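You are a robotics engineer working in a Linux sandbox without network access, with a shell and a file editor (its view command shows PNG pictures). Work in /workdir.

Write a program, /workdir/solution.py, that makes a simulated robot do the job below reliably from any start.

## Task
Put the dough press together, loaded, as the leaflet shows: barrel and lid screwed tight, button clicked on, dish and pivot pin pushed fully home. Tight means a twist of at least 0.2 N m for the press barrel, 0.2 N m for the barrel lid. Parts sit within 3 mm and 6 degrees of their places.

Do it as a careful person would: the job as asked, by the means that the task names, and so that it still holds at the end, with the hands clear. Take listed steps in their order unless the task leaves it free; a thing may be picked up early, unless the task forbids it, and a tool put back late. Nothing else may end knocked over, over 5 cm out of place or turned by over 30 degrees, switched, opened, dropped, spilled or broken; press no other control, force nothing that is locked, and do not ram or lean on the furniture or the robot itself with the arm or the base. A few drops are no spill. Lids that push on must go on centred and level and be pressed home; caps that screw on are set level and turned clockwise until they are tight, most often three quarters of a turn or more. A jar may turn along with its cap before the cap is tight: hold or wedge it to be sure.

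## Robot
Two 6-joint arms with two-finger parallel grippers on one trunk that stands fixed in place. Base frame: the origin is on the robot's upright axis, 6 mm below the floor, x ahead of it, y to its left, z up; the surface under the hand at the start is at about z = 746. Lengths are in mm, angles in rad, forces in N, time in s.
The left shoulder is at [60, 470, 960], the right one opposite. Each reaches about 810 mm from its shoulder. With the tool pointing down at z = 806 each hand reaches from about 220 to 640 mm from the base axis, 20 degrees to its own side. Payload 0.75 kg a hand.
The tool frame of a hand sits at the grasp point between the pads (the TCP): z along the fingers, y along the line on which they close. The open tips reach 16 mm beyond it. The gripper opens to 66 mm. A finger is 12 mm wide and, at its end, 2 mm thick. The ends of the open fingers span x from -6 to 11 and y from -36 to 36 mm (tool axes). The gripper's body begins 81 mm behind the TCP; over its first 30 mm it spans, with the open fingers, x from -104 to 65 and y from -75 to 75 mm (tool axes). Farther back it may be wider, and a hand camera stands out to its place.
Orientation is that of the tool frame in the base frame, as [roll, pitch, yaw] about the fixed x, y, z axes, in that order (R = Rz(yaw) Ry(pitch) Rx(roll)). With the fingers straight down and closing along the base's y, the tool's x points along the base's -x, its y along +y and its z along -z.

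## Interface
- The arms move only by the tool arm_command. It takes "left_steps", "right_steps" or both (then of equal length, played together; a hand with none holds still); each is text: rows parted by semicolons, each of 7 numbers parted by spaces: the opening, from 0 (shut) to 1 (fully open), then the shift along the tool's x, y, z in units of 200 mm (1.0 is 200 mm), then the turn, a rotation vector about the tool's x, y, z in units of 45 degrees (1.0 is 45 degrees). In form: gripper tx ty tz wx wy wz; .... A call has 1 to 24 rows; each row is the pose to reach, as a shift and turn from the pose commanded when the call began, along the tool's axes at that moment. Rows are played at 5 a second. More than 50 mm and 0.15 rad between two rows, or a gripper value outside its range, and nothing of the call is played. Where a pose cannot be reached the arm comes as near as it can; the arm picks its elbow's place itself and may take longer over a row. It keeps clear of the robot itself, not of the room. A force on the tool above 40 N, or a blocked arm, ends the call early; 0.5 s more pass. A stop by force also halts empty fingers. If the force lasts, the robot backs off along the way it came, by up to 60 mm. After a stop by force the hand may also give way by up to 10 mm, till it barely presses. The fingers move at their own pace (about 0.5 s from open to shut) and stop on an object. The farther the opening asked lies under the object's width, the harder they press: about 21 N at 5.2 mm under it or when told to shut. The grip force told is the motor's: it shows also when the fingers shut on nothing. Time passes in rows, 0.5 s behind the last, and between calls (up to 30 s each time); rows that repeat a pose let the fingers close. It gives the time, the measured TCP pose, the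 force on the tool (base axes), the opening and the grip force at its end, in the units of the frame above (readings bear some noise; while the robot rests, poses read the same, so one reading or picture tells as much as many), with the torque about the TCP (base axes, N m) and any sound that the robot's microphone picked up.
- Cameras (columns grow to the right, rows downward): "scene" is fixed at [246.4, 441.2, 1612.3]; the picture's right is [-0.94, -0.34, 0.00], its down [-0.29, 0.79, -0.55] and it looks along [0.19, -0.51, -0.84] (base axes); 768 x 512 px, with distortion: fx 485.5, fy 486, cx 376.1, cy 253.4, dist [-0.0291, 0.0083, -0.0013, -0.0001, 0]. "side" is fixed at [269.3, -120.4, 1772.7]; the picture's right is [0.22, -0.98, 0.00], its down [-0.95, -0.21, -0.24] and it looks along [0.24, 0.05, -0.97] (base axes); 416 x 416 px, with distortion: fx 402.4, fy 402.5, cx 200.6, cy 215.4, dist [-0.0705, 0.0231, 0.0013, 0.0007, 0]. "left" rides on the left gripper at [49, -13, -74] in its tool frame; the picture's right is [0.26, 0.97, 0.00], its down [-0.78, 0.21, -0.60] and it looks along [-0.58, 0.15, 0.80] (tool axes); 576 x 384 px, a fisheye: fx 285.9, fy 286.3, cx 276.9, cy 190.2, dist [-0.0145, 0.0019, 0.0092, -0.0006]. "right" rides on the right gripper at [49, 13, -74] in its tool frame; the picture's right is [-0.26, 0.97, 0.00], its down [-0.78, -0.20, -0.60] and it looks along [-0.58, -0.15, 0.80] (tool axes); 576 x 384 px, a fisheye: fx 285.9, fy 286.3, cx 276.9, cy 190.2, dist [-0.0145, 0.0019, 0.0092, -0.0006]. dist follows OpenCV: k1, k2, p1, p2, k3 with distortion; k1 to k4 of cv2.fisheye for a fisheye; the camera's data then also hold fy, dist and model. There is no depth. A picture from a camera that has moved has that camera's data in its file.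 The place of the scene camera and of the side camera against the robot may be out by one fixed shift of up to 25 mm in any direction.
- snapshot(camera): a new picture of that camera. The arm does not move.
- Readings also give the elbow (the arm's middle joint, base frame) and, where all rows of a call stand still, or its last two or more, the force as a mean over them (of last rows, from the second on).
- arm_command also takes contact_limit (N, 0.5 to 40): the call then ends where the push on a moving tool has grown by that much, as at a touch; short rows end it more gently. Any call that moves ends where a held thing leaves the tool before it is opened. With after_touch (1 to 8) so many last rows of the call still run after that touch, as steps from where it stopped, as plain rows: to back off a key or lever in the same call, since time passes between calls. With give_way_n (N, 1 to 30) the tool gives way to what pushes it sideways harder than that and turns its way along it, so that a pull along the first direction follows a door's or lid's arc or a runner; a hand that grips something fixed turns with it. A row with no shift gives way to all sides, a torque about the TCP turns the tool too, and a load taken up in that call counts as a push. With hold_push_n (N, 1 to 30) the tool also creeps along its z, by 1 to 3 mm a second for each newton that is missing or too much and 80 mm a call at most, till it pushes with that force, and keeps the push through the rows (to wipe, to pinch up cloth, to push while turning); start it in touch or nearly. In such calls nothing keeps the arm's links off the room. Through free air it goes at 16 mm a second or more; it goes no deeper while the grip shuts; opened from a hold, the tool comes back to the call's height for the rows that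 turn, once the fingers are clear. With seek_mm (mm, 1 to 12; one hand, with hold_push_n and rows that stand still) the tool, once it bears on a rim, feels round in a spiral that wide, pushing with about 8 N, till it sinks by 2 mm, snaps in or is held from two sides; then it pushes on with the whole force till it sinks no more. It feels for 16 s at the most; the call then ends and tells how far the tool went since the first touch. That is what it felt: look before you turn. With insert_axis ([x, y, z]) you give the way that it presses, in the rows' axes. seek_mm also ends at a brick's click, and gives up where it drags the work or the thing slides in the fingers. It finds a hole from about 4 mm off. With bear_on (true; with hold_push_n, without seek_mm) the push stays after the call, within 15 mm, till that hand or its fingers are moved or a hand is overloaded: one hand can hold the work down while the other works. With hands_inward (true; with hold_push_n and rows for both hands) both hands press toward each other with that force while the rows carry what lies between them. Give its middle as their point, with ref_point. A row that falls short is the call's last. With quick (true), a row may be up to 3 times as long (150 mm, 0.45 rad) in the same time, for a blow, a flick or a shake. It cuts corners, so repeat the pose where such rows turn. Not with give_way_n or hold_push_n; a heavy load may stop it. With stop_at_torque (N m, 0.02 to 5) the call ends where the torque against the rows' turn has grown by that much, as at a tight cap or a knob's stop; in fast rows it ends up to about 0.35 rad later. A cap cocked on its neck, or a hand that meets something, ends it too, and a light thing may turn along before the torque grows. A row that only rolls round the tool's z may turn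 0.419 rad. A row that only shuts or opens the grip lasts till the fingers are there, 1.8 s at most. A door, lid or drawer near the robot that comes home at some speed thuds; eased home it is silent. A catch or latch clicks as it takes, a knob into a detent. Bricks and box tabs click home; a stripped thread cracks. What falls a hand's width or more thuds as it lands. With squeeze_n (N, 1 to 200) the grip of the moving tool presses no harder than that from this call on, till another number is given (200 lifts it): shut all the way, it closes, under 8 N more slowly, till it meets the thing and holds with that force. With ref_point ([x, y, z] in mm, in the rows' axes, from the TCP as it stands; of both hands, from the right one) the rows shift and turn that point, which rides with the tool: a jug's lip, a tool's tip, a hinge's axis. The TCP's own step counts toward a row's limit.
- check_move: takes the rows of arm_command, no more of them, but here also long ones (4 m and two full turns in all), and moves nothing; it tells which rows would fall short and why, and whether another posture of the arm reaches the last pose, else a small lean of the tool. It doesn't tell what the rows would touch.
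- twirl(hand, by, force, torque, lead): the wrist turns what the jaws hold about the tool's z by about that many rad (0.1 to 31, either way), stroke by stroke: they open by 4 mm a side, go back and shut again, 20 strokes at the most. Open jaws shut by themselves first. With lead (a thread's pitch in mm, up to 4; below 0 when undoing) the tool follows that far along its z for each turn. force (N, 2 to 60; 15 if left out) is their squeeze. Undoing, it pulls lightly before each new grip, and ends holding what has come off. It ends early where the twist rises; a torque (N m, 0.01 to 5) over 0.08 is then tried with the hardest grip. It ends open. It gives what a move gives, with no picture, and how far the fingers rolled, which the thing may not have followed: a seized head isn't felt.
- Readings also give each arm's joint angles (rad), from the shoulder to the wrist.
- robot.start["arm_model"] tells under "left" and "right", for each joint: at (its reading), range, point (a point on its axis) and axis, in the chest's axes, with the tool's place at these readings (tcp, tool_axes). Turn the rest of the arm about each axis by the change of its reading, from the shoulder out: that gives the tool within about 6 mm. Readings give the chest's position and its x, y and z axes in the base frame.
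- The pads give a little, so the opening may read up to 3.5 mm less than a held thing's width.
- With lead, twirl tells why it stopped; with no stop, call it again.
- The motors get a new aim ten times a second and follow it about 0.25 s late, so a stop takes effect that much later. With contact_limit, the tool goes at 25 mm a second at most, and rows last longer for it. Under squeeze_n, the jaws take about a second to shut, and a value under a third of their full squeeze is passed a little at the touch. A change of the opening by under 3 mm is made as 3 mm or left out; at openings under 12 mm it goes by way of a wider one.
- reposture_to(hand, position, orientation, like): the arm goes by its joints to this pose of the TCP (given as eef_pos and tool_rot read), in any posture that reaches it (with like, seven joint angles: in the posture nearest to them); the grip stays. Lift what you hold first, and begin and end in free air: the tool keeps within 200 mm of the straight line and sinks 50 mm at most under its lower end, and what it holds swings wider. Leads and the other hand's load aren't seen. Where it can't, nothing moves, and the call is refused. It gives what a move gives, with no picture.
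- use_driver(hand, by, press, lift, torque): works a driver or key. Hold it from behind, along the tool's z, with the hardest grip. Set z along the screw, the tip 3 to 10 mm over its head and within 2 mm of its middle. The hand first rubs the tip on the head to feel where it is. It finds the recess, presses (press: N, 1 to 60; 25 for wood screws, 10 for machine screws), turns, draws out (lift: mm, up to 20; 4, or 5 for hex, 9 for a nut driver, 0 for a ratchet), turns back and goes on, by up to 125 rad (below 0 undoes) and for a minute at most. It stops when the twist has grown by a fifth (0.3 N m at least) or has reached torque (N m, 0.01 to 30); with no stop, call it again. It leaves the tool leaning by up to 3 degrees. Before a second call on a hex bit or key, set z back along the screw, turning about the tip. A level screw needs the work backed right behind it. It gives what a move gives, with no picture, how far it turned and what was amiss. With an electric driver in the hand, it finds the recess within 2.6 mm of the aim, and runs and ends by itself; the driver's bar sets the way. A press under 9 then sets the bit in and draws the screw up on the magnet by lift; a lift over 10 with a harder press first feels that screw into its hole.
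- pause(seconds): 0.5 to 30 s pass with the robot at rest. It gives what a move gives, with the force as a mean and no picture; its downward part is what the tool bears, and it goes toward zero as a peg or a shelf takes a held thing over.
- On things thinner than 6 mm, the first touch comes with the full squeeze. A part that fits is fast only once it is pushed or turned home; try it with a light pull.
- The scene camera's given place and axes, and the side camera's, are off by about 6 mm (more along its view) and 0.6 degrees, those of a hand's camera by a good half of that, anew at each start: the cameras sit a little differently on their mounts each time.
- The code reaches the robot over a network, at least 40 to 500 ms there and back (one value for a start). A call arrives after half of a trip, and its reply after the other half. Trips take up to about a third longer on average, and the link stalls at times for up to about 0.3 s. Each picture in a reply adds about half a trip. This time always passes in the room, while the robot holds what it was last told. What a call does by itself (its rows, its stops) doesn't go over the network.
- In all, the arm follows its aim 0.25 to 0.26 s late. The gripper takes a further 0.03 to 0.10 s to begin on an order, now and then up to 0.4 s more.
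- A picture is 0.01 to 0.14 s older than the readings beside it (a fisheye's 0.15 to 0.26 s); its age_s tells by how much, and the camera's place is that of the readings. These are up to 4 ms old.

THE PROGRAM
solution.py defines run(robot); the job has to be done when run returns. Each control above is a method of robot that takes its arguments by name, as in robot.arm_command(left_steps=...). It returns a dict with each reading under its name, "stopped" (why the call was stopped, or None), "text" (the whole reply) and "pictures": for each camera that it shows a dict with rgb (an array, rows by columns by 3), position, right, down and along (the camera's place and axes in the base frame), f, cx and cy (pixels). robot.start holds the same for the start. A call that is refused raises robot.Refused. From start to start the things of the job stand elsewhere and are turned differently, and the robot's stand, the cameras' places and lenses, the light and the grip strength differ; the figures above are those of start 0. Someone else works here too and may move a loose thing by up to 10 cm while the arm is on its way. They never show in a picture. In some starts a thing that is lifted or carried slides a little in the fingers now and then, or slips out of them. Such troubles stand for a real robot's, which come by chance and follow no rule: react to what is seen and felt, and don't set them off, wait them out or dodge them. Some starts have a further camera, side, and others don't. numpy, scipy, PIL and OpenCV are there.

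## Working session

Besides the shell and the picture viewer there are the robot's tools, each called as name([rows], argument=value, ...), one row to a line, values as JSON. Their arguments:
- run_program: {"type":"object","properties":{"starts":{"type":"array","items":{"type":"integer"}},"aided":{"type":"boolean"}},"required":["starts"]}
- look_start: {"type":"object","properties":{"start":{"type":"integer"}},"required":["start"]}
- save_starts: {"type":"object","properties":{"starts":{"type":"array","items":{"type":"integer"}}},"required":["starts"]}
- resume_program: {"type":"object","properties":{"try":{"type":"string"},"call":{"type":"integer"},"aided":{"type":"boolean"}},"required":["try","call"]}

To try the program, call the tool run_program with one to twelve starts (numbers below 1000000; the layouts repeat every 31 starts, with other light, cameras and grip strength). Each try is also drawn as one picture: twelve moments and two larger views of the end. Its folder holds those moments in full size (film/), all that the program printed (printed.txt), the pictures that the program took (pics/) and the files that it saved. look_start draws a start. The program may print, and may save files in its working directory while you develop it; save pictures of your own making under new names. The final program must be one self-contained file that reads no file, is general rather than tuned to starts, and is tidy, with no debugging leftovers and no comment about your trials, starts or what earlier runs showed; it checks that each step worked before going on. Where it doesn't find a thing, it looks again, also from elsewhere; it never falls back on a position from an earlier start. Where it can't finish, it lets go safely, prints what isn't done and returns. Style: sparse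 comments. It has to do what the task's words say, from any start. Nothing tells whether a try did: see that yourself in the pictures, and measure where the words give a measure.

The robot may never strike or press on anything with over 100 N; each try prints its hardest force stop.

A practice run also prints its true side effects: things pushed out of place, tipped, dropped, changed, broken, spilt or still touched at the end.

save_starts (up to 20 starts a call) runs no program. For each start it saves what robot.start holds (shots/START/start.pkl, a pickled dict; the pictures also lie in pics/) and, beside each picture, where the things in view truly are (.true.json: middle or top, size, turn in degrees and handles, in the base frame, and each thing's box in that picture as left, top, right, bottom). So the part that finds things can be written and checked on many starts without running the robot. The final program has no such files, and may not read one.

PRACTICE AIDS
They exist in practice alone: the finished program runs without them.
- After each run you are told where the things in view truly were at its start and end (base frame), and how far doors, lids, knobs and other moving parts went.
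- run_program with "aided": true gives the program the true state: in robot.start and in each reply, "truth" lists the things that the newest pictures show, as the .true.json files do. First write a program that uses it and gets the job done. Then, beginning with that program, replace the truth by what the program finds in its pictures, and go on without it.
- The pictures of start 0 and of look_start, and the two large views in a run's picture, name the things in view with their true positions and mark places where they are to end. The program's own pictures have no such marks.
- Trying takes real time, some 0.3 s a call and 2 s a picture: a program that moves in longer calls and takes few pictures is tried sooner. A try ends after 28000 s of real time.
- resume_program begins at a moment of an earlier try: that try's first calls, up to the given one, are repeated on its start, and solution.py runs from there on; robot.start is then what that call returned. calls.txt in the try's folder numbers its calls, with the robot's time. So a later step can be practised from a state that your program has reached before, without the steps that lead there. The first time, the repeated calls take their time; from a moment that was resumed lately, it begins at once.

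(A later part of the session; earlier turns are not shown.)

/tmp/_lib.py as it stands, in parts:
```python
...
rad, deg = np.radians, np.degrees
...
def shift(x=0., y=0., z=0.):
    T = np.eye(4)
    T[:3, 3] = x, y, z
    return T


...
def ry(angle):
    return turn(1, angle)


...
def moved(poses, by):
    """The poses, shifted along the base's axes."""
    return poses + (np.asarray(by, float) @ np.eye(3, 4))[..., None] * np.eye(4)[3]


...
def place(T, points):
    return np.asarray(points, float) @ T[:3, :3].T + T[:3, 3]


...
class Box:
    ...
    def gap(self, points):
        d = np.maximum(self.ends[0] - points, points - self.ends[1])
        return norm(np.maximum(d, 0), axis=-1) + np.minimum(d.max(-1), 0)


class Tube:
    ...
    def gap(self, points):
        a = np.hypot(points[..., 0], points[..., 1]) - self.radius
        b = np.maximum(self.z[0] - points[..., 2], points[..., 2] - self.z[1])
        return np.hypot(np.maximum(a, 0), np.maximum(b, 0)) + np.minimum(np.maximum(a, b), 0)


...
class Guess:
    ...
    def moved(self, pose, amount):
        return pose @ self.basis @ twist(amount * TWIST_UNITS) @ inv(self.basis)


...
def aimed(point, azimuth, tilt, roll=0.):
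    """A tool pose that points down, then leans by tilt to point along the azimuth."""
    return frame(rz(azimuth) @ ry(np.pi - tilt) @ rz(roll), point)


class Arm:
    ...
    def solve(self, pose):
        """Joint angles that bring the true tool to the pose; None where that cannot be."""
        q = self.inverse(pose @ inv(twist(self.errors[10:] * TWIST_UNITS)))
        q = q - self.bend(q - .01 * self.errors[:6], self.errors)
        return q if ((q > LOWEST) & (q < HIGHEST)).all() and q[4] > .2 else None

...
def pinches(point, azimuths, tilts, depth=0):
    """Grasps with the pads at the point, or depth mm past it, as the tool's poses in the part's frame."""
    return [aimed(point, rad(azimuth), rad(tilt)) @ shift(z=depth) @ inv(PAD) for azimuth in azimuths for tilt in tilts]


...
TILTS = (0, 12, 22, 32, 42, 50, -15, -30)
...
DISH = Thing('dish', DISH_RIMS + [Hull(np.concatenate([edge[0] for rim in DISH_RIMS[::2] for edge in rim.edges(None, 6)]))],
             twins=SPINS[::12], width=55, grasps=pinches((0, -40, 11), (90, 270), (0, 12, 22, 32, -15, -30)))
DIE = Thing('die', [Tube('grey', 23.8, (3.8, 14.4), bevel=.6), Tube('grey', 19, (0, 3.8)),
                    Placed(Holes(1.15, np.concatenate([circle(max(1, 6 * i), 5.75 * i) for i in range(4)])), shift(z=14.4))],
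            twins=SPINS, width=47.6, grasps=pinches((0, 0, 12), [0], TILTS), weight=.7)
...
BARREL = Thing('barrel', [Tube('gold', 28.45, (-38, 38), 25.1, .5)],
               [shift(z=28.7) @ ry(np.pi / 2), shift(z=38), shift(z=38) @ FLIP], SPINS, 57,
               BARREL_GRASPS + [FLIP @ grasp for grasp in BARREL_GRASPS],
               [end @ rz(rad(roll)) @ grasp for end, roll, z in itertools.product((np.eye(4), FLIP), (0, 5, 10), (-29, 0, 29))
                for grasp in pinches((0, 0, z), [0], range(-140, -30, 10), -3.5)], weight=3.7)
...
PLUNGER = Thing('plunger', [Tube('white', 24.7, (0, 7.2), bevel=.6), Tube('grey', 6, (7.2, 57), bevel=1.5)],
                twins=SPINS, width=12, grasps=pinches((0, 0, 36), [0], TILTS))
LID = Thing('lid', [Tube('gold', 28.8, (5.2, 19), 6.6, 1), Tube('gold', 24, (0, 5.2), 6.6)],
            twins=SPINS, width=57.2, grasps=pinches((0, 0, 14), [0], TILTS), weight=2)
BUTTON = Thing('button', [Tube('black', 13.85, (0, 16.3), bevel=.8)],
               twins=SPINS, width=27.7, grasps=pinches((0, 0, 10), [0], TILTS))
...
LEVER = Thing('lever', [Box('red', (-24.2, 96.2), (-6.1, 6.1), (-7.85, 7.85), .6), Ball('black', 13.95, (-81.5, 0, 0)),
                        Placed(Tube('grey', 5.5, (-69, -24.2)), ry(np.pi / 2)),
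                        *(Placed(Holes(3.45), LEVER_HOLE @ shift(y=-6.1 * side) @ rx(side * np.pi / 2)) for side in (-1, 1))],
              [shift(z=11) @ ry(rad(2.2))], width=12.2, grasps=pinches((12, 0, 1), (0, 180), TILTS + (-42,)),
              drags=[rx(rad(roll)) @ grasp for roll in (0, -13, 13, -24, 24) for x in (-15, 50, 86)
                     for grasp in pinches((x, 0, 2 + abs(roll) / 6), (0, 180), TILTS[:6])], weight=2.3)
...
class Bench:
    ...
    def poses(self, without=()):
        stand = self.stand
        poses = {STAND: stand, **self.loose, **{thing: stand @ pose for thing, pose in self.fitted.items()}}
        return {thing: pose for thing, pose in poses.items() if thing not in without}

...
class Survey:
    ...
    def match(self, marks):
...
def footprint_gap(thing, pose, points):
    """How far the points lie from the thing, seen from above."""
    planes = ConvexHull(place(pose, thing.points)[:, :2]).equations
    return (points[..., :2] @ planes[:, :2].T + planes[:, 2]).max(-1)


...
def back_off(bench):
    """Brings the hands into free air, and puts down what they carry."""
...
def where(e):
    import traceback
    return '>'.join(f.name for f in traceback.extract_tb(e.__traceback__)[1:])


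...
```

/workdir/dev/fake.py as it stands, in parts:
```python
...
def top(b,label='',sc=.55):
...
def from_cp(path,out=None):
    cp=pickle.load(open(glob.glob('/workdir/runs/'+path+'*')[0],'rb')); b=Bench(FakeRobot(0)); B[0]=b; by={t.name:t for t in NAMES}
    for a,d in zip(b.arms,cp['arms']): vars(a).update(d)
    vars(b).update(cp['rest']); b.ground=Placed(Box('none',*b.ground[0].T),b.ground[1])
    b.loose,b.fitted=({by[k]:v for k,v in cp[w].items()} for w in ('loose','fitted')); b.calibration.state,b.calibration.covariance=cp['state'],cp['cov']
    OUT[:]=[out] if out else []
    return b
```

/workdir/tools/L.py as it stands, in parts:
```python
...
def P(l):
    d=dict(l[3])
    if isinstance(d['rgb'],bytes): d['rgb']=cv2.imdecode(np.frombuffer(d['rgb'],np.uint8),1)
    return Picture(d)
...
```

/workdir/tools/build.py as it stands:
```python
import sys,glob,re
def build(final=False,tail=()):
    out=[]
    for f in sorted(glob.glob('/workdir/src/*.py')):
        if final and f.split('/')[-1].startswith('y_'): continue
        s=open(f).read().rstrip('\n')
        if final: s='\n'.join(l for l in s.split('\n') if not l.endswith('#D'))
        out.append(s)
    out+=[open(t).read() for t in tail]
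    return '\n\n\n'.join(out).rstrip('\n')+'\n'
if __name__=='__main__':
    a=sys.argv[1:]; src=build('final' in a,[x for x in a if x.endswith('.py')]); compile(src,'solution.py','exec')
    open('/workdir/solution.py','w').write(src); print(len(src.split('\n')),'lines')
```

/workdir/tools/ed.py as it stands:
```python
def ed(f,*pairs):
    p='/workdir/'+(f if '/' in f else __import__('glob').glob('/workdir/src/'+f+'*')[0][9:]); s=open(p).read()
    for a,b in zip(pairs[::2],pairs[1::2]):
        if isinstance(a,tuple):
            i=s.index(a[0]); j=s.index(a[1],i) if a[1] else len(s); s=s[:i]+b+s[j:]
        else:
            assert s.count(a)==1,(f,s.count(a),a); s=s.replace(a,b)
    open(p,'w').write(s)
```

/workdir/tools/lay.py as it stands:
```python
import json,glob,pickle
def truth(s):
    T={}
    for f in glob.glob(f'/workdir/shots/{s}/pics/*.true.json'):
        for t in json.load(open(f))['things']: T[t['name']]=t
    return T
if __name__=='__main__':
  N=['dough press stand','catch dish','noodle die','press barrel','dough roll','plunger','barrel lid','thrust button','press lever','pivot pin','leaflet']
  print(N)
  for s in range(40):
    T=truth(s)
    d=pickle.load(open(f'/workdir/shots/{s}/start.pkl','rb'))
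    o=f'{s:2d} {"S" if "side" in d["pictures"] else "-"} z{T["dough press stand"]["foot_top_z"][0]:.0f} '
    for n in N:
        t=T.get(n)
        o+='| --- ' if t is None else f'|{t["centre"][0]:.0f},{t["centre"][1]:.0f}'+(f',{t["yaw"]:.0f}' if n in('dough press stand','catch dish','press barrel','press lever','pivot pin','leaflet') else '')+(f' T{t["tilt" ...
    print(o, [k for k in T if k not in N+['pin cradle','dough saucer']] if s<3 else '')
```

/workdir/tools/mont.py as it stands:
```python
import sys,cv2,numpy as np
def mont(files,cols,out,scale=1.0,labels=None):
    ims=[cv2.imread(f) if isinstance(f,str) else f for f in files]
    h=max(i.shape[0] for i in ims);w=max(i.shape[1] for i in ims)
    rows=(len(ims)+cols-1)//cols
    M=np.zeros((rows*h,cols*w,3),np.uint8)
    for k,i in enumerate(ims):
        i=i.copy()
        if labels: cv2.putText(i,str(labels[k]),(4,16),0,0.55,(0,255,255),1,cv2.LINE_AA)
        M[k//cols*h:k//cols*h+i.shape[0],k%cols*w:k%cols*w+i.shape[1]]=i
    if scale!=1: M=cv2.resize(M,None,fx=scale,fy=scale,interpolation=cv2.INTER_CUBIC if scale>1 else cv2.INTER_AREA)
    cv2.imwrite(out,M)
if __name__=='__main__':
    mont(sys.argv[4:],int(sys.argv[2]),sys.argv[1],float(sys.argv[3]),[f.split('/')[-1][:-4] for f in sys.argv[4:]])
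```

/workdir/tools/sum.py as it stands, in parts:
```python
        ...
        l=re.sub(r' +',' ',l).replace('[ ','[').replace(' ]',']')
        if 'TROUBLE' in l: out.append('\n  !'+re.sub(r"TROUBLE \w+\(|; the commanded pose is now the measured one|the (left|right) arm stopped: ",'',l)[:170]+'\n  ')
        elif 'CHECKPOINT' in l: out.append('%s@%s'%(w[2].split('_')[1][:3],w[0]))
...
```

```bash
cd /workdir && cat src/g_parts.py src/h_bench.py src/ia_survey.py
```

```text
# ---------------------------------------------------------------- the things

def pinches(point, azimuths, tilts, depth=0):
    """Grasps with the pads at the point, or depth mm past it, as the tool's poses in the part's frame."""
    return [aimed(point, rad(azimuth), rad(tilt)) @ shift(z=depth) @ inv(PAD) for azimuth in azimuths for tilt in tilts]


class Thing:
    """rests are its poses on the table, the usual one first; twins are the turns that leave it the same.

    It can be lifted by its grasps, and slid by its drags.
    """

    def __init__(self, name, shape, rests=(np.eye(4),), twins=(np.eye(4),), width=0., grasps=(), drags=(), squeeze=200, weight=0):
        self.name, self.shape, self.rests, self.twins, self.weight = name, shape, rests, twins, weight
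        self.width, self.grasps, self.drags, self.squeeze, self.opening = width, grasps, drags, squeeze, min(OPEN, width + 18)
        eyes = np.array([(1, 1, 1), (-1, -1, 1), (1, -1, -1), (-1, 1, -1)]) * 900.
        points = np.concatenate([edge[0] for solid in shape for eye in eyes for edge in solid.edges(eye, 12)])
        self.points = points[np.unique((points / 4).round(), axis=0, return_index=True)[1]]
        self.middle = (points.min(0) + points.max(0)) / 2
        self.radius = norm(points - self.middle, axis=1).max()

    def gap(self, pose, points, limit=60.):
        local = (points - pose[:3, 3]) @ pose[:3, :3]
        local = local[norm(local - self.middle, axis=1) < self.radius + limit]
        return min(limit, *(solid.gap(local).min() for solid in self.shape)) if len(local) else limit

    def fills(self, width):
        return -(10 if self.squeeze < 10 else 5) < width - self.width < 4

    def spins_at(self, pose):
        return self.twins is SPINS and abs(pose[2, 2]) > .9


FLIP = rx(np.pi)
SPINS = rz(rad(np.arange(0, 360, 15)))
TILTS = (0, 12, 22, 32, 42, 50, -15, -30)

# The stand's origin lies on the table under the ring, with the column towards +x.
PIVOT = shift(72.3, 0, 193.5)
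STAND = Thing('stand', [
    Box('red', (-60, 105), (-75, 65), (3.7, 13), 1), Box('red', (56.8, 89.8), (-12.95, 12.95), (13, 175.4), 1),
    Box('red', (58.5, 90.1), (7, 13.4), (175.4, 205.8)), Box('red', (58.5, 90.1), (-7, -13.4), (175.4, 205.8)),
    Box('red', (81, 91.3), (-7, 7), (175.4, 204.2)), Box('red', (30, 56.8), (-10.9, 10.9), (44.7, 61)),
    Tube('red', 32, (50.3, 61.2), 20), Tube('steel', 24.35, (61.2, 69.1), 19.75),
    Box('red', (-34, -31), (-71, 42), (13, 16.5)), Box('red', (31, 34), (-71, 42), (13, 16.5)),
    Box('red', (-31, 31), (36.8, 42.3), (13, 21.5)),
    *(Placed(Holes(3.7), PIVOT @ shift(y=-13.4 * side) @ rx(side * np.pi / 2)) for side in (-1, 1))])

DISH_RIMS = [Rim('white', (27.6, 56.6), 7.9, 17, 1, 0), Rim('white', (24.9, 53.9), 5.2, 17, -1, 0),
             Rim('grey', (26.3, 55.3), 6.9, 1, 1, -1)]
DISH = Thing('dish', DISH_RIMS + [Hull(np.concatenate([edge[0] for rim in DISH_RIMS[::2] for edge in rim.edges(None, 6)]))],
             twins=SPINS[::12], width=55, grasps=pinches((0, -40, 11), (90, 270), (0, 12, 22, 32, -15, -30)))
DIE = Thing('die', [Tube('grey', 23.8, (3.8, 14.4), bevel=.6), Tube('grey', 19, (0, 3.8)),
                    Placed(Holes(1.15, np.concatenate([circle(max(1, 6 * i), 5.75 * i) for i in range(4)])), shift(z=14.4))],
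            twins=SPINS, width=47.6, grasps=pinches((0, 0, 12), [0], TILTS), weight=.7)
BARREL_GRASPS = pinches((0, 0, 9), [0], (-35, -45, -55, -65, 35, 45, 55), 12)
BARREL = Thing('barrel', [Tube('gold', 28.45, (-38, 38), 25.1, .5)],
               [shift(z=28.7) @ ry(np.pi / 2), shift(z=38), shift(z=38) @ FLIP], SPINS, 57,
               BARREL_GRASPS + [FLIP @ grasp for grasp in BARREL_GRASPS],
               [end @ rz(rad(roll)) @ grasp for end, roll, z in itertools.product((np.eye(4), FLIP), (0, 5, 10), (-29, 0, 29))
                for grasp in pinches((0, 0, z), [0], range(-140, -30, 10), -3.5)], weight=3.7)
DOUGH = Thing('dough', [Tube('green', 21.7, (4.5, 36.2)), Tube('green', 17.6, (40, 40.2)), Tube('green', 17.6, (0, .2))],
              twins=SPINS, width=43.4, grasps=pinches((0, 0, 33), [0], TILTS), squeeze=4)
PLUNGER = Thing('plunger', [Tube('white', 24.7, (0, 7.2), bevel=.6), Tube('grey', 6, (7.2, 57), bevel=1.5)],
                twins=SPINS, width=12, grasps=pinches((0, 0, 36), [0], TILTS))
LID = Thing('lid', [Tube('gold', 28.8, (5.2, 19), 6.6, 1), Tube('gold', 24, (0, 5.2), 6.6)],
            twins=SPINS, width=57.2, grasps=pinches((0, 0, 14), [0], TILTS), weight=2)
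BUTTON = Thing('button', [Tube('black', 13.85, (0, 16.3), bevel=.8)],
               twins=SPINS, width=27.7, grasps=pinches((0, 0, 10), [0], TILTS))
LEVER_HOLE = shift(88.2)
LEVER = Thing('lever', [Box('red', (-24.2, 96.2), (-6.1, 6.1), (-7.85, 7.85), .6), Ball('black', 13.95, (-81.5, 0, 0)),
                        Placed(Tube('grey', 5.5, (-69, -24.2)), ry(np.pi / 2)),
                        *(Placed(Holes(3.45), LEVER_HOLE @ shift(y=-6.1 * side) @ rx(side * np.pi / 2)) for side in (-1, 1))],
              [shift(z=11) @ ry(rad(2.2))], width=12.2, grasps=pinches((12, 0, 1), (0, 180), TILTS + (-42,)),
              drags=[rx(rad(roll)) @ grasp for roll in (0, -13, 13, -24, 24) for x in (-15, 50, 86)
                     for grasp in pinches((x, 0, 2 + abs(roll) / 6), (0, 180), TILTS[:6])], weight=2.3)
PIN = Thing('pin', placed([Tube('black', 9.75, (-25.5, -8.4), bevel=.8), Tube('grey', 3, (-8.4, 25.6), bevel=1)], ry(np.pi / 2)),
            [shift(z=9.75)], rx(rad([0, -12, 12, -24, 24])), 19.5, pinches((-17, 0, 0), (0, 180), TILTS))
CRADLE = Thing('cradle', [Box('wood', (-32.4, 27.8), (-25.2, 25.2), (0, 3)),
                          *(Box('wood', (7.9, 21.7), (3.4 * side, 25.2 * side), (3, 15.4)) for side in (-1, 1))])
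IN_CRADLE, ON_SAUCER = shift(z=14.4), shift(z=5)
SAUCER = Thing('saucer', [Tube('white', 45, (9, 13), 36), Tube('white', 36, (0, 5))])
LEAFLET = Thing('leaflet', [Placed(Box('white', (0, 3), (-210, 210), (0, 280)), ry(rad(20)))])
LANE = Thing('dish lane', [Box('none', (-30, 30), (-160, -75), (0, 20))])
COLUMN = Thing('column', STAND.shape[1:5])
FINGERS = Thing('fingers', [Tube('none', 30, (-60, -50)), Tube('none', 14, (6, 16))])
HAND = Thing('hand', [Box('none', *ends) for ends in PALM] + finger_solids(30))
# ---------------------------------------------------------------- the workplace and moving about in it

TABLE = 746.
PLATFORM = Box('none', (-300, 179), (-700, 700), (0, 838))


def easing(q, towards):
    """Two short steps that start or end a swing gently."""
    step = (towards - q) * min(.4, .1 / (abs(towards - q) * [2, 2, 2, 1, 1, .5] + 1e-6).max())
    return [q + step / 3, q + step]


class Bench:
    """Where things are: loose ones in the base frame, fitted ones in the stand's.

    The whim shifts viewpoints and parking spots, so that a new attempt differs from the last.
    """

    def __init__(self, robot):
        self.robot, self.loose, self.fitted, self.ground, self.wrong_ends = robot, {}, {}, None, []
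        self.arms = self.left, self.right = [Arm(robot, side) for side in ('left', 'right')]
        self.left.partner, self.right.partner = self.right, self.left
        self.calibration = Calibration(self.arms, shift(2000, 0, TABLE))
        self.whims, self.whim = itertools.cycle([(0, 0), (-30, -30), (20, 50), (-50, 70), (40, -60)]), (0, 0)

    @property
    def stand(self):
        return self.calibration.stand()

    @property
    def table(self):
        return self.calibration.state[34]

    @property
    def press(self):
        """The stand's shape with the large parts that are fitted to it."""
        return STAND.shape + [solid for thing in (BARREL, LID) if thing in self.fitted for solid in placed(thing.shape, self.fitted[thing])]

    def poses(self, without=()):
        stand = self.stand
        poses = {STAND: stand, **self.loose, **{thing: stand @ pose for thing, pose in self.fitted.items()}}
        return {thing: pose for thing, pose in poses.items() if thing not in without}

    def supposing(self, stand, without=()):
        """A copy for planning, with the stand elsewhere."""
        other = copy.copy(self)
        other.calibration, other.loose = Calibration(self.arms, stand), self.poses([STAND, *self.fitted, *without])
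        return other

    def clearance(self, arm, q, opening, poses, touched=(), floor=None, tips=True):
        """The least gap between the arm and the things; the fingers may come close to the touched ones."""
        if q is None:
            return -np.inf
        tool, chain = arm.tool(q), arm.links(q)
        fingers, palm = place(tool, finger_points(opening, tips)), place(tool, PALM_POINTS)
        as_read = place(chain[-1], np.r_[finger_points(opening), PALM_POINTS])
        forearm = np.linspace(chain[2][:3, 3], chain[3][:3, 3], 10)
        gaps = [palm[:, 2].min() - self.table - 12, PLATFORM.gap(as_read).min() - 1, norm((as_read - arm.shoulder)[:, :2], axis=1).min() - 55]
        if floor is not None:
            if arm.held:
                fingers = np.r_[fingers, place(tool @ arm.hold, arm.held.points)]
                gaps.append(PLATFORM.gap(fingers).min())
            gaps.append(fingers[:, 2].min() - self.table - floor)
        for thing, pose in poses.items():
            gaps.append(thing.gap(pose, palm if thing in touched else np.r_[palm, fingers], 30))
            if thing.radius > 90:
                gaps.append(thing.gap(pose, forearm, 70) - 35)
        return min(gaps)

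    def route(self, arm, goal, margin):
        """Joint vectors to pass on the way to the goal, as low as keeps clear of everything; None if there is no way."""
        poses = {**self.poses(), HAND: arm.partner.tool()}

        def room(q):
            return self.clearance(arm, q, max(arm.width, arm.opening), poses, floor=15)

        def raised(q, up, back, side):
            return np.clip(q + [side, -up - back, 1.7 * back, 0, up - .7 * back, 0], np.r_[LOWEST[:4], .25, -3], HIGHEST)

        need = min(margin, room(arm.q) - 1.5, room(goal) - 1.5)
        lifts = [(0, 0, 0), (.1, 0, 0), (.2, 0, 0), (.35, 0, 0), (.1, .3, 0), (.3, .3, 0), (.5, .2, 0)]
        lifts += [(up, back, side) for up, back in ((.03, 0), (.12, .1), (.25, .2), (.45, .05)) for side in (-.15, .15)]
        starts, ends = ([raised(q, *lift) for lift in lifts] for q in (arm.q, goal))

        def free(a, b):
            samples = np.linspace(a, b, 2 + int(abs(b - a) @ [40, 40, 25, 14, 14, 8]))
            return all(room(q) > need for start in range(4) for q in samples[start::4])

        leave, arrive = functools.cache(lambda i: free(arm.q, starts[i])), functools.cache(lambda i: free(ends[i], goal))
        for i, j in sorted(itertools.product(range(len(lifts)), repeat=2), key=lambda pair: np.abs([lifts[k] for k in pair]).sum()):
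            if leave(i) and arrive(j) and free(starts[i], ends[j]):
                return [starts[i]] * (i > 0) + [ends[j]] * (j > 0) + [goal]
        return None

    def travel(self, arm, pose, alone=True):
        goal = arm.reach(pose)
        if alone:
            self.park(arm.partner)
        arm.recover()
        way = self.route(arm, goal, 14) or self.route(arm, goal, 6)
        if not way:
            arm.stops.append(pose)
            raise Blocked(f'no free way for the {arm.side} arm')
        off, on = easing(arm.q, way[0]), easing(goal, ([arm.q] + way)[-2])
        arm.free, arm.haven = True, None
        arm.follow(off + [q for q in way[:-1] for _ in range(2)] + on[::-1] + [goal], learn=.2)
        arm.haven = pose
        note('travel', arm.side, pose[:3, 3], 'q', goal, 'vias', len(way) - 1, 'miss', arm.tool()[:3, 3] - pose[:3, 3], 'w', arm.width, sound(arm.reply))  #D

    def park(self, arm):
        """Swings the arm out to its own side."""
        if arm.q[0] * arm.sign > .25:
            self.travel(arm, aimed((380, -440 * arm.sign, self.table + 230), 0, rad(10)), alone=False)
# ---------------------------------------------------------------- finding things on the table

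def disc(tint, radius, z):
    return Rim(tint, (radius, radius), radius, z)


# What each thing shows from above as it lies on the table, in the order in which they are sought.
MARKS = {STAND: [Placed(Rim('red', (82.5, 70), 1, 10), shift(22.5, -5))],
         LEAFLET: [Wire('white', (0, -210, 0), (0, 210, 0), (-1, 0, 0)),
                   *(Wire('white', (.36 * z, 210 * side, z), (.36 * z + 12, 210 * side, z), (0, side, 0))
                     for side in (-1, 1) for z in (5, 16, 50, 100))],
         BARREL: [Rim('gold', (38 + more, 28 + more), 6 + more, 28) for more in (0, 5, 10)], LID: [disc('gold', 29, 12)],
         DOUGH: [disc('green', 23, 25)],
         LEVER: [Placed(Rim('red', (60, 8), 1, 10), shift(36)), Placed(disc('black', 15, 12), shift(-81.5))],
         CRADLE: [Placed(Rim('wood', (30, 25), 1, 4), shift(-2))],
         DISH: [Rim('white', (29, 58), 9, 16), Rim('white', (23, 52), 4, 16, -1)], DIE: [disc('dotted', 19.5, 14)],
         PLUNGER: [disc('white', 24.7, 5)], BUTTON: [disc('black', 15, 8)], PIN: [Placed(disc('black', 11, 10), shift(-17))]}
HEADINGS = rz(rad(np.arange(0, 360, 5)))


class Survey:
    """Edges from several views, laid on level planes over the table, where the things' marks can be matched."""
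    PITCH = 2.5
    GRID = np.stack(np.mgrid[150:800:PITCH, -520:580:PITCH, :1], -1)[:, :, 0]

    def __init__(self, views, table, covers=()):
        self.views, self.table, self.fields, self.weights = views, table, {}, []
        for view in views:
            back = inv(view.camera)
            rays = place(back, self.GRID[::4, ::4] + UP * (table + 10))
            blockers = view.hand + [(shape, back @ pose) for shape, pose in covers]
            shown = view.picture.inside(view.picture.project(rays))
            shown[shown] = ~hidden(rays[shown], blockers, -2)
            self.weights.append(cv2.resize(shown * (350 / norm(rays, axis=-1)) ** 3, self.GRID.shape[1::-1]))

    def field(self, kind, height):
        """The mean outward direction of the tint's edges, as complex numbers."""
        if (kind, height) not in self.fields:
            total, points = 0, self.GRID + UP * (self.table + height)
            for view, weight in zip(self.views, self.weights):
                pixels = view.picture.project(place(inv(view.camera), points)).astype(np.float32)
                tint = cv2.remap(view.picture.tint(kind), pixels, None, cv2.INTER_LINEAR, borderMode=cv2.BORDER_REPLICATE)
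                slope = np.stack(np.gradient(cv2.GaussianBlur(tint, (0, 0), 1)), -1) @ [-1, -1j]
                total = total + weight * slope / (abs(slope) + .05)
            self.fields[kind, height] = total / (sum(self.weights) + .3)
        return self.fields[kind, height]

    def match(self, marks):
        total, count = 0, 0
        for mark in marks:
            points, _, away = (np.concatenate(column) for column in zip(*mark.edges(UP, self.PITCH)))
            cells = (points[:, :2] / self.PITCH).round().astype(int)
            pattern = np.zeros(2 * abs(cells).max(0) + 1, np.complex64)
            np.add.at(pattern, tuple((abs(cells).max(0) - cells).T), away[:, :2] @ [1, -1j])
            total, count = total + fftconvolve(self.field(mark.tint, points[0, 2]), pattern, 'same').real, count + len(points)
        return total / count

    def proposals(self, thing, spins, allowed, count):
        """The likeliest places on the table."""
        scores = np.array([self.match(placed(MARKS[thing], spin)) for spin in spins])
        best = scores.max(0) * allowed
        for _ in range(count):
            i, j = np.unravel_index(best.argmax(), best.shape)
            yield shift(*self.GRID[i, j] + UP * self.table) @ spins[scores[:, i, j].argmax()]
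            best[norm(self.GRID - self.GRID[i, j], axis=-1) < 25] = -1

    def judge(self, thing, pose):
        """Fits the thing in the views that show the pose best; gives their joint merit and score, and the pose found."""
        def showing(view):
            seen = inv(view.camera) @ pose
            return Outline(view.picture, thing.shape, seen, view.blockers([thing]), 8).share ** 2 / norm(seen[:3, 3])

        best, *others = sorted(self.views, key=showing, reverse=True)[:3]
        fits = [find_near(best, thing, pose, 7)]
        fits += [find_near(view, thing, fits[0].world, 2, thing is DIE) for view in others]
        return *np.average([(fit.merit, fit.score) for fit in fits], 0, [1 + len(fit.outline.points) for fit in fits]), fits[0].world


def footprint_gap(thing, pose, points):
    """How far the points lie from the thing, seen from above."""
    planes = ConvexHull(place(pose, thing.points)[:, :2]).equations
    return (points[..., :2] @ planes[:, :2].T + planes[:, 2]).max(-1)


def find_stand(bench):
    """Seeks the stand from high above, wherever it may be."""
    for (x, y, azimuth), arm in itertools.product(((300, 150, 35), (330, 300, 35), (330, 300, 0), (270, 250, 70)), bench.arms):
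        bench.travel(arm, aimed((x, -arm.sign * y, bench.table + 295), arm.sign * rad(azimuth), rad(5)))
        view, middle = View(bench, arm), MARKS[STAND][0].at
        fit = max((view.find(bench.press, pose @ middle @ spin @ inv(middle), (10, 10, 15, 3, 3, 5), middle, list(bench.poses()))
                   for pose in Survey([view], bench.table).proposals(STAND, HEADINGS[:36], True, 2) for spin in SPINS[::6]),
                  key=lambda fit: fit.merit)
        if fit.score > .65 and fit.count > 400:
            return fit.world
    raise Trouble('the stand is not to be seen')


def candidates(bench, survey, thing):
    """Poses in which the thing may lie, away from the things that are known."""
    allowed = np.min([footprint_gap(*each, survey.GRID) for each in bench.poses([SAUCER] * (thing is DOUGH)).items()], 0) > 6
    spins = SPINS[:1] if thing.spins_at(thing.rests[0]) else {LEVER: HEADINGS, PIN: SPINS[::2], CRADLE: SPINS[:6]}.get(thing, HEADINGS[:36:2])
    rests = {CRADLE: SPINS[::6], DOUGH: [ON_SAUCER]}.get(thing, thing.rests[:2])
    return [pose @ rest for pose in survey.proposals(thing, spins, allowed, 4 - len(rests) // 2) for rest in rests]


def look_closely(bench, thing, pose):
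    arms = sorted(bench.arms, key=lambda arm: norm(arm.shoulder - pose[:3, 3]))
    gazes = [(azimuth, tilt, distance) for distance in (180, 240) for tilt in (5, 20, 35) for azimuth in (0, -30, 30)]
    for view in itertools.islice(views_of(bench, place(pose, thing.middle), gazes, arms), 2):
        fit = find_near(view, thing, pose, 7)
        if fit.score > .6 and fit.count > 25:
            return fit.world


def locate(bench, survey, thing):
    """Checks the thing's last known place, else seeks it; a doubtful find gets a closer look."""
    known = bench.loose.pop(thing, bench.loose[CRADLE] @ IN_CRADLE if thing is PIN else None)
    finds = [] if known is None else [survey.judge(thing, known)]
    if not finds or finds[0][1] < .7:
        finds += [survey.judge(thing, pose) for pose in candidates(bench, survey, thing)]
    for merit, score, pose in sorted(finds, key=first, reverse=True)[:4]:
        note('LOCATE', thing.name, pose[:2, 3], 'merit', merit, 'score', score, 'others', np.sort([f[0] for f in finds if norm(f[2] - pose) > 12])[::-1][:2])  #D
        if score < .7:
            pose = look_closely(bench, thing, pose)
        if pose is not None:
            turned = thing is BARREL and known is not None and pose[:3, 2] @ known[:3, 2] < 0
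            bench.loose[thing] = pose @ FLIP if turned else pose
            return
    raise Trouble(f'the {thing.name} is not to be seen')


def look_around(bench):
    """Finds every loose thing, each time from other viewpoints, and the part of the table that is known to bear things."""
    views, bench.whim = [], next(bench.whims)
    for arm in sorted(bench.arms, key=lambda arm: -arm.q[0] * arm.sign):
        for x, y, tilt in ((560, 0, 18), (320, 0, 0), (320, 170, -5), (560, 170, 8), (560, 340, 8), (320, 340, -5)):
            point = np.array([x + bench.whim[0], -arm.sign * (y + bench.whim[1]), bench.table])
            views.append(view_from(bench, arm, gazing(arm, point, -deg(arm.bearing(point)) * y / 400, tilt, 360)))
    survey = Survey([view for view in views if view], bench.table, [(bench.press, bench.stand)])
    if LEAFLET not in bench.loose:
        behind = survey.GRID[..., 0] > max(bench.stand[0, 3] + 40, 480)
        bench.loose[LEAFLET], = survey.proposals(LEAFLET, rz(rad(np.arange(-24, 24, 1.5))), behind, 1)
    for thing in MARKS:
        if thing not in (STAND, LEAFLET, *bench.fitted):
            locate(bench, survey, thing)
        if thing is DOUGH and SAUCER not in bench.loose:
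            bench.loose[SAUCER] = bench.loose[DOUGH] @ inv(ON_SAUCER)
    if bench.ground is None:
        bench.ground = ground_of(bench)


def ground_of(bench):
    axes = rz(heading(bench.loose[LEAFLET]))
    points = np.concatenate([place(inv(axes) @ pose, thing.points) for thing, pose in bench.poses().items()])
    return Placed(Box('none', *zip(points.min(0)[:2], points.max(0)[:2]), (-9999, 9999)), axes)
```

```bash
cd /workdir && grep -a -E "LOCATE dish|TROUBLE|FETCH|DRAW|ASIDE" runs/061_start99/out.txt | cut -c1-160 | head -24; grep -a "TRUE dish" runs/061_start99/out.txt | head -3; cat dev/fake.py; cat dev/plan_all.py
```

```text
50 LOCATE dish [292.47 256.7 ] merit 0.60 score 0.80 others [0.24 0.23]
50 ASIDE barrel left -> [265.   105.   768.59] cost 1.84
66 ASIDE die left -> [355.   165.   739.89] cost 0.08
95 ASIDE plunger right -> [250.     0.   740.08] cost 0.01
103 TROUBLE Stopped('the right arm stopped: stopped in row 6 (right hand): the held thing left the tool; the commanded pose is now the measured one') place_stan
142 LOCATE dish [291.91 255.57] merit 0.55 score 0.71 others []
142 ASIDE plunger right -> [250.     0.   739.84] cost 0.01
172 FETCH dish left tilt -0.00 cost 0.98 seat 0.45 0.04
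175 TROUBLE Trouble('the dish is not where it was') slide_dish_in>fetch>pick>take_hold
211 LOCATE dish [241.17 242.06] merit 0.70 score 0.88 others [0.28 0.19]
211 TROUBLE Blocked('the dish is out of reach') slide_dish_in>fetch>draw_nearer
247 LOCATE dish [240.32 242.81] merit 0.68 score 0.89 others []
249 TROUBLE Blocked('the dish is out of reach') slide_dish_in>fetch>draw_nearer
281 LOCATE dish [241.69 241.99] merit 0.68 score 0.85 others []
281 ASIDE dish left -> [520.   150.   739.25] cost 4.55
295 FETCH dish left tilt -0.00 cost 0.97 seat 0.46 0.04
330 FETCH die left tilt 15.00 cost 0.68 seat 0.29 0.29
356 FETCH barrel left tilt 45.00 cost 2.44 seat 0.72 0.49
453 FETCH dough left tilt -12.00 cost 0.18 seat 0.07 0.07
479 FETCH plunger left tilt -12.00 cost 0.21 seat 0.08 0.08
509 FETCH lid right tilt 30.00 cost 1.23 seat 0.48 0.07
614 FETCH button left tilt -22.00 cost 0.74 seat 0.19 0.07
649 ASIDE lever right -> [355.   -90.   750.69] cost 1.84
664 FETCH lever left tilt -32.00 cost 1.88 seat 0.68 0.10
311 TRUE dish [ -1.6 -87.6  29. ] yaw 0 tilt 1 [20. 38.]
316 TRUE dish [  1.4 -41.1  23. ] yaw 0 tilt 0 [15. 32.]
329 TRUE dish [  0.7 -21.2  23. ] yaw 0 tilt 0 [15. 32.]
import sys; sys.path.insert(0,'/workdir/tools')
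import L
from L import *
CLOCK=[0.]
def _send(self,orders,**o):
    last=self.order
    for q in orders:
        d=untwist(inv(self.links(last)[-1])@self.links(q)[-1]); CLOCK[0]+=.2*max(1,np.ceil(norm(d[:3])/47),np.ceil(norm(d[3:])/.145)); last=q
    CLOCK[0]+=.8
    self.order=orders[-1]; self.q=self.aim; self.torque=.5*(not WRONG[0])
    if self.opening: self.width=self.opening
    elif not self.held:
        p=(self.tool()@PAD)[:3,3][None]; P=B[0].poses([PLUNGER,DOUGH]*(LID in B[0].fitted))
        t=min((t for t in P if t.width),key=lambda t:t.gap(P[t],p)); self.width=t.width if t.gap(P[t],p)<5 else 0
def _restart(self,q): self.q=self.aim=self.order=q
class FF:
    score=merit=1.;count=100
class FV:
    def __init__(s,bench,arm): s.bench,s.arm=bench,arm; CLOCK[0]+=.8; PICS[0]+=1; WRONG[0]&=not bench.wrong_ends
    def find(s,shape,pose,*a,**k): f=FF(); f.world=pose; return f
    def find_press(s,*a,**k): return s.find(0,s.bench.stand)
    def find_held(s,*a,**k): return FF()
B=[None]; PICS=[0]; WRONG=[False]
Arm.send=_send; Arm.restart=_restart; L.View=FV; Calibration.update=lambda *a:True
def fake(n,out=None):
    b=Bench(FakeRobot(n%31)); B[0]=b; CLOCK[0]=0; PICS[0]=0; WRONG[0]=n%2==1
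    P=true_poses(truth(n%31)); r=np.random.default_rng(n)
    if LEAFLET not in P: P[LEAFLET]=LEAF[n%31] if n%31 in LEAF else shift(max(place(p,t.points)[:,0].max() for t,p in P.items())+22,P[STAND][1,3],P[STAND][2,3])
    if n>30:
        for _ in range(200):
            S=shift(*r.uniform(-70,70,2))@P[STAND]
            if min(footprint_gap(STAND,S,place(p,t.points)).min() for t,p in P.items() if t is not STAND)>10: P[STAND]=S; break
    if n>61:
        P={t:shift(*r.normal(size=2)*2)@p for t,p in true_poses(truth(n%31)).items()}|{LEAFLET:P[LEAFLET]}; g=shift(*r.normal(size=2)*6); P={t:g@p for t,p in P.items()}
        P[BARREL]=P[BARREL]@(FLIP if r.random()<.5 else np.eye(4))
    b.calibration=Calibration(b.arms,P.pop(STAND))
    if n>61:
        for a in b.arms: a.errors[:6]=r.normal(size=6)*[1,.5,.5,3,3,3]
    b.loose=P; b.ground=ground_of(b)
    OUT[:]=[out] if out else []
    return b
LEAF=pickle.load(open('/workdir/dev/leaf.pkl','rb'))
def top(b,label='',sc=.55):
    im=np.full((int(620*sc),int(1000*sc),3),255,np.uint8); f=lambda P:np.c_[(520-P[:,1])*sc,(790-P[:,0])*sc].astype(np.int32)
    g=np.array([(x,y,0) for x in range(170,790,10) for y in range(-480,520,10)])
    for u in f(g[b.ground.gap(g)<0]): cv2.circle(im,tuple(int(v) for v in u),3,(230,230,230),-1)
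    for t,p in b.poses().items():
        P=f(place(p,t.points)); cv2.polylines(im,[cv2.convexHull(P)],True,(0,0,200) if t is STAND else (0,0,0),1); cv2.putText(im,t.name[:3],tuple(int(v) for v in P.mean(0)-[10,0]),0,.35,(200,0,0))
    cv2.polylines(im,[cv2.convexHull(f(place(b.stand,COLUMN.points)))],True,(0,0,200),1)
    for a in b.arms:
        cv2.polylines(im,[f(np.array([T[:3,3] for T in a.links(a.q)]))],False,(0,150,0),1)
    cv2.putText(im,label,(5,12),0,.45,(0,0,0)); return im
_jab=Arm.jab
def jab(s,by,rows): _jab(s,by,rows); s.heard+='snap'
Arm.jab=jab
def from_cp(path,out=None):
    cp=pickle.load(open(glob.glob('/workdir/runs/'+path+'*')[0],'rb')); b=Bench(FakeRobot(0)); B[0]=b; by={t.name:t for t in NAMES}
    for a,d in zip(b.arms,cp['arms']): vars(a).update(d)
    vars(b).update(cp['rest']); b.ground=Placed(Box('none',*b.ground[0].T),b.ground[1])
    b.loose,b.fitted=({by[k]:v for k,v in cp[w].items()} for w in ('loose','fitted')); b.calibration.state,b.calibration.covariance=cp['state'],cp['cov']
    OUT[:]=[out] if out else []
    return b
import sys; sys.path.insert(0,'/workdir/dev')
from fake import *
import io,traceback
from multiprocessing import Pool
def brief(text):
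    out=[]
    for l in text.split('\n'):
        w=l.split()
        if 'ASIDE' in l: out.append('~'+w[2][:3])
        if 'DRAW' in l: out.append('<'+w[2][:3])
        if 'FETCH' in l: out.append('%s(%s%.0f %.1f)'%(w[2][:3],w[3][0],float(w[5]),float(w[9])))
        if 'PLAN' in l: out.append('T' if "('tow'" in w[4:5][0:1]+[''] or (w[4:] and 'tow' in w[4]) else 'S' if w[4:] else '.')
    return ' '.join(out)
def one(n):
    o=io.StringIO(); b=fake(n,o); t=time.time(); t1=t
    try:
        for a in b.arms: a.restart(a.solve(aimed((340,-440*a.sign,1060),0,0)))
        for s in list(STEPS.values())[:1 if os.environ.get('S') else None]:
            s(b)
            if s is place_stand:
                t1=time.time()
                if n>92:
                    g=np.random.default_rng(n); b.calibration.state[32:]+=g.normal(size=4)*[7,7,0,5]
        r='ok'
    except Trouble as e: r=str(e)+' @'+where(e)
    if os.environ.get('V'): print('\n'.join(l for l in o.getvalue().split('\n') if any(k in l for k in ('PLAN','ASIDE','DRAW','FETCH','hand'))))
    print(n,r,'%.0f+%.0fs sim %.0f'%(t1-t,time.time()-t1,CLOCK[0]),np.r_[b.stand[:2,3],deg(heading(b.stand))].round().astype(int),brief(o.getvalue()),flush=True)
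    return None if r=='ok' else top(b,f'{n} {r}')
A=[int(a) for a in sys.argv[1:]] or range(31)
if len(A)==1: I=[one(A[0])]
else:
    with Pool(2) as p: I=p.map(one,A,1)
I=[i for i in I if i is not None]
if I: mont(I[:9],3,'/workdir/v/m.png')
```

```bash
cd /workdir && grep -a -h "TROUBLE" runs/04[3-9]*/out.txt runs/05*/out.txt runs/06*/out.txt | sed -E 's/^[0-9]+ //; s/row [0-9]+/row/; s/(left|right)/S/g; s/[0-9.]+ N/N/' | cut -c1-110 | sed -E "s/'\).*//" | sort | uniq -c | sort -rn | head -40; ls -d runs/04[3-9]* runs/05* runs/06* | wc -l
```

```text
     30 TROUBLE Stopped('the S arm stopped: stopped in row (S hand): the held thing S the tool; the commanded pose is 
     13 TROUBLE Stopped('the S arm stopped: out of reach
      8 TROUBLE Trouble('the dish is not where it was
      8 TROUBLE Stopped('the S arm stopped: stopped in row (S hand): the force on the tool passed its limit at N (the 
      6 TROUBLE Trouble('the plunger is not where it was
      6 TROUBLE Trouble('a pose is beyond the S arm
      6 TROUBLE Blocked('the barrel is out of reach
      5 TROUBLE Trouble('the pin does not go in
      5 TROUBLE Trouble('the pin cannot be lifted
      5 TROUBLE Trouble('the barrel is not where it was
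      5 TROUBLE Trouble('the barrel is not to be seen
      5 TROUBLE Blocked('the lever cannot be rolled over
      4 TROUBLE Trouble('the lever is not where it was
      4 TROUBLE Trouble('the die is not where it was
      4 TROUBLE Blocked('no free way for the S arm
      3 TROUBLE Trouble('the lever does not go in
      3 TROUBLE Blocked('no way to bring the lever to its place
      2 TROUBLE Trouble('the lever is not in its place
      2 TROUBLE Trouble('the grip missed the lid
      2 TROUBLE Trouble('the button is not where it was
      2 TROUBLE Blocked('the dish is out of reach
      1 TROUBLE Trouble('the stand is not where it was put
      1 TROUBLE Trouble('the stand gave way to the pin
      1 TROUBLE Trouble('the plunger is not in its place
      1 TROUBLE Trouble('the plunger does not go in
      1 TROUBLE Trouble('the pin is not in its place
      1 TROUBLE Trouble('the lid does not come tight
      1 TROUBLE Trouble('the grip missed the barrel
108
```

```bash
cd /workdir && cat > dev/movers.py <<'E'
import sys,re; sys.path.insert(0,'/workdir/tools')
from L import *
for d in sorted(sum((glob.glob('/workdir/runs/'+g) for g in sys.argv[1].split(',')),[])):
    t=open(d+'/out.txt').read(); last={}; pend=None
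    for l in t.split('\n'):
        m=re.match(r'(\d+) LOCATE (\w+) \[(.*?)\]',l)
        if m:
            p=np.array(m[3].split(),float)
            if pend and pend[0]==m[2] and m[2] in last: print(d[-12:],pend,last[m[2]].round(),'->',p.round(),round(norm(p-last[m[2]]))); pend=None
            last[m[2]]=p
        m=re.match(r'(\d+) ASIDE (\w+) \w+ -> \[(.*?)\]',l)
        if m: last[m[2]]=np.array(m[3].split(),float)[:2]
        m=re.match(r"(\d+) TROUBLE Trouble\('the (\w+) is not where",l) or re.match(r"(\d+) TROUBLE Trouble\('the grip missed the (\w+)",l)
        if m: pend=(m[2],m[1])
E
python3 dev/movers.py '043*,045*,052*,054*,055*,056*,060*,061*'
```

```text
/043_start19 ('dish', '52') [280. 165.] -> [261. -18.] 184
/043_start22 ('barrel', '236') [250. 135.] -> [251. 134.] 2
/045_start27 ('button', '529') [ 260. -100.] -> [ 264. -169.] 70
/045_start29 ('dish', '125') [281. 281.] -> [283. 354.] 73
/045_start30 ('lid', '350') [ 340. -120.] -> [ 333. -183.] 63
/052_start36 ('barrel', '93') [370. 285.] -> [294. 265.] 78
/054_start49 ('plunger', '305') [ 343. -187.] -> [ 312. -107.] 85
/054_start50 ('plunger', '409') [ 343. -118.] -> [290. -82.] 64
/054_start54 ('dish', '113') [282. 239.] -> [301. 292.] 56
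/054_start56 ('die', '114') [475. 195.] -> [433. 176.] 46
/055_start57 ('barrel', '111') [385. 225.] -> [377. 249.] 25
/055_start65 ('dish', '158') [314. 335.] -> [286. 400.] 70
/056_start68 ('barrel', '53') [250. 105.] -> [331.  37.] 106
/056_start72 ('dish', '96') [295. 195.] -> [303. 268.] 74
/056_start72 ('lever', '845') [372.  48.] -> [372.  48.] 1
/056_start72 ('lever', '881') [372.  48.] -> [372.  48.] 0
/056_start72 ('lever', '915') [372.  48.] -> [372.  48.] 1
/056_start74 ('barrel', '53') [355. 345.] -> [247. 292.] 120
/056_start75 ('plunger', '113') [ 355. -105.] -> [409.   2.] 120
/056_start80 ('plunger', '301') [ 341. -188.] -> [ 394. -257.] 87
/060_start78 ('plunger', '69') [250. -45.] -> [ 268. -115.] 72
/060_start79 ('die', '83') [265. -30.] -> [274. -67.] 38
/060_start89 ('plunger', '298') [266.  84.] -> [323. 125.] 70
/060_start90 ('die', '239') [574. 102.] -> [567. -40.] 142
/060_start92 ('dish', '127') [415. 255.] -> [443. 307.] 59
061_start103 ('button', '462') [588. 159.] -> [630. 100.] 73
/061_start94 ('die', '133') [283.  42.] -> [249. -11.] 63
/061_start95 ('dish', '114') [514. 223.] -> [522. 313.] 90
/061_start99 ('dish', '175') [292. 256.] -> [241. 242.] 53
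```

```bash
cd /workdir && ls runs/061_start99/cp_* && cat > dev/shifted.py <<'E'
import sys; sys.path.insert(0,'/workdir/dev')
from fake import *
import io,traceback
from multiprocessing import Pool
BEFORE={DISH:'place_stand',DIE:'slide_dish_in',BARREL:'seat_die',PLUNGER:'load_dough',LID:'insert_plunger',BUTTON:'screw_lid_on',LEVER:'click_button_on'}
STEP={DISH:slide_dish_in,DIE:seat_die,BARREL:screw_barrel_on,PLUNGER:insert_plunger,LID:screw_lid_on,BUTTON:click_button_on,LEVER:lay_lever_in}
RUNS=sorted(d.split('/')[-1] for g in ('060*','061*','054*') for d in glob.glob('/workdir/runs/'+g))
TH=[t for t in BEFORE if t.name in os.environ.get('T',t.name)]
def one(n):
    r=np.random.default_rng(n); thing=TH[n%len(TH)]; run=RUNS[r.integers(len(RUNS))]
    o=io.StringIO(); b=from_cp(run+'/cp_*_'+BEFORE[thing],o); WRONG[0]=False
    for a in b.arms: a.q=a.aim=a.order=a.solve(aimed((340,-440*a.sign,1060),0,0))
    for _ in range(300):
        an=r.uniform(0,7); d=r.uniform(40,100)*np.array([np.cos(an),np.sin(an),0]); p=moved(b.loose[thing],d); P=place(p,thing.points)
        if min(footprint_gap(t,q,P).min() for t,q in b.poses([thing]).items())>8 and P[:,0].min()>190 and b.ground.gap(P).max()<45 and np.hypot(*p[:2,3])<680: break
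    b.loose[thing]=p; t=time.time(); im=top(b,f'{n} {thing.name}')
    try:
        for k in range(3):
            try: STEP[thing](b); res='ok'+'+'*k; break
            except Trouble as e:
                if k==2: raise
                back_off(b); b.whim=next(b.whims)
    except Trouble as e: res=str(e)+' @'+where(e)
    if res!='ok' or os.environ.get('V'): print(n,run,thing.name,p[:2,3].round(),res,'%.0fs'%(time.time()-t),flush=True)
    if os.environ.get('V'): print('\n'.join(l for l in o.getvalue().split('\n') if any(k in l for k in ('PLAN','ASIDE','DRAW','FETCH','hand'))))
    return None if res[:2]=='ok' else im
A=[int(a) for a in sys.argv[1:]]
if len(A)==1: I=[one(A[0])]
else:
    with Pool(2) as p: I=p.map(one,A,1)
I=[i for i in I if i is not None]; print(len(I),'of',len(A),'failed')
if I: mont(I[:9],3,'/workdir/v/m.png')
E
time python3 dev/shifted.py $(seq 0 279)
```

```text
runs/061_start99/cp_172_place_stand.pkl
runs/061_start99/cp_330_slide_dish_in.pkl
runs/061_start99/cp_356_seat_die.pkl
runs/061_start99/cp_453_screw_barrel_on.pkl
runs/061_start99/cp_479_load_dough.pkl
runs/061_start99/cp_509_insert_plunger.pkl
runs/061_start99/cp_614_screw_lid_on.pkl
runs/061_start99/cp_649_click_button_on.pkl
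runs/061_start99/cp_696_lay_lever_in.pkl
runs/061_start99/cp_728_push_pin_home.pkl
runs/061_start99/cp_731_check_dish.pkl
161 061_start99 dish [235. 282.] the dish is out of reach @slide_dish_in>fetch>draw_nearer 1s
1 of 280 failed
real	5m43.541s
user	10m40.455s
sys	0m3.240s
```

View /workdir/v/m.png

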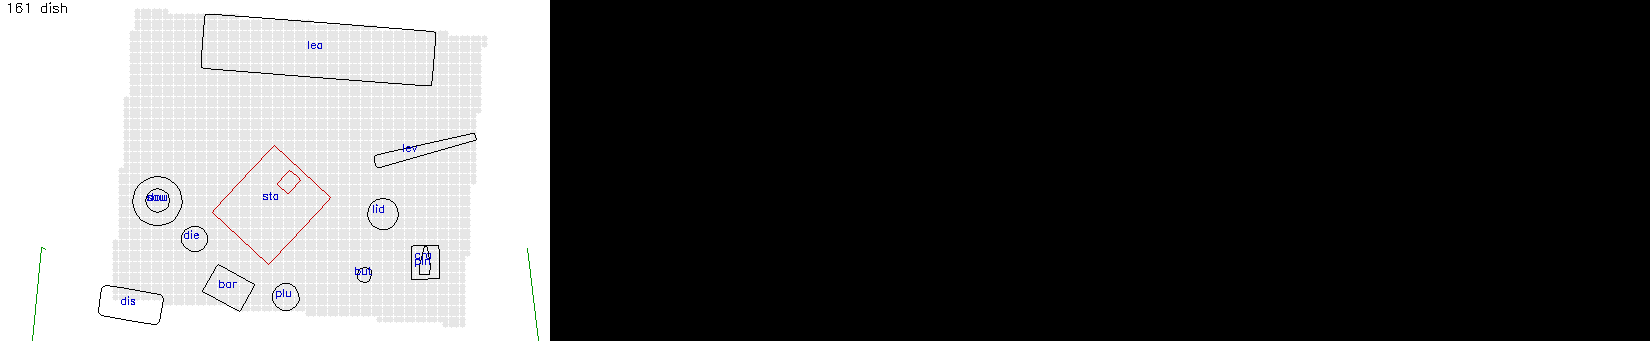

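```bash
cd /workdir && python3 - <<'E'
import sys; sys.path.insert(0,'tools')
from ed import ed
ed('g_', "(90, 270), (0, 12, 22, 32, -15, -30)))", """(90, 270), (0, 12, 22, 32, -15, -30)),
             drags=[shift(z=11) @ ry(rad(roll)) @ grasp for roll in (-11, 11) for y in (-40, 0)
                    for grasp in pinches((0, y, 0), (90, 270), TILTS[:4])])""")
E
python3 tools/build.py dev/t_run.py && V=1 python3 dev/shifted.py 161; time T=dish python3 dev/shifted.py $(seq 300 560)
```

```text
2384 lines
161 061_start99 dish [235. 282.] the dish is out of reach @slide_dish_in>fetch>draw_nearer 1s

1 of 1 failed
308 060_start91 dish [228. 261.] the dish is out of reach @slide_dish_in>fetch>draw_nearer 1s
334 060_start91 dish [238. 295.] the dish is out of reach @slide_dish_in>fetch>draw_nearer 1s
363 054_start47 dish [240. 251.] the dish is out of reach @slide_dish_in>fetch>draw_nearer 1s
368 061_start99 dish [230. 218.] the dish is out of reach @slide_dish_in>fetch>draw_nearer 1s
414 061_start99 dish [230. 229.] the dish is out of reach @slide_dish_in>fetch>draw_nearer 1s
416 060_start91 dish [226. 266.] the dish is out of reach @slide_dish_in>fetch>draw_nearer 1s
429 054_start47 dish [241. 248.] the dish is out of reach @slide_dish_in>fetch>draw_nearer 1s
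439 060_start85 dish [254. 173.] the dish is out of reach @slide_dish_in>fetch>draw_nearer 1s
8 of 261 failed
real	2m11.437s
user	4m8.807s
sys	0m1.150s
```

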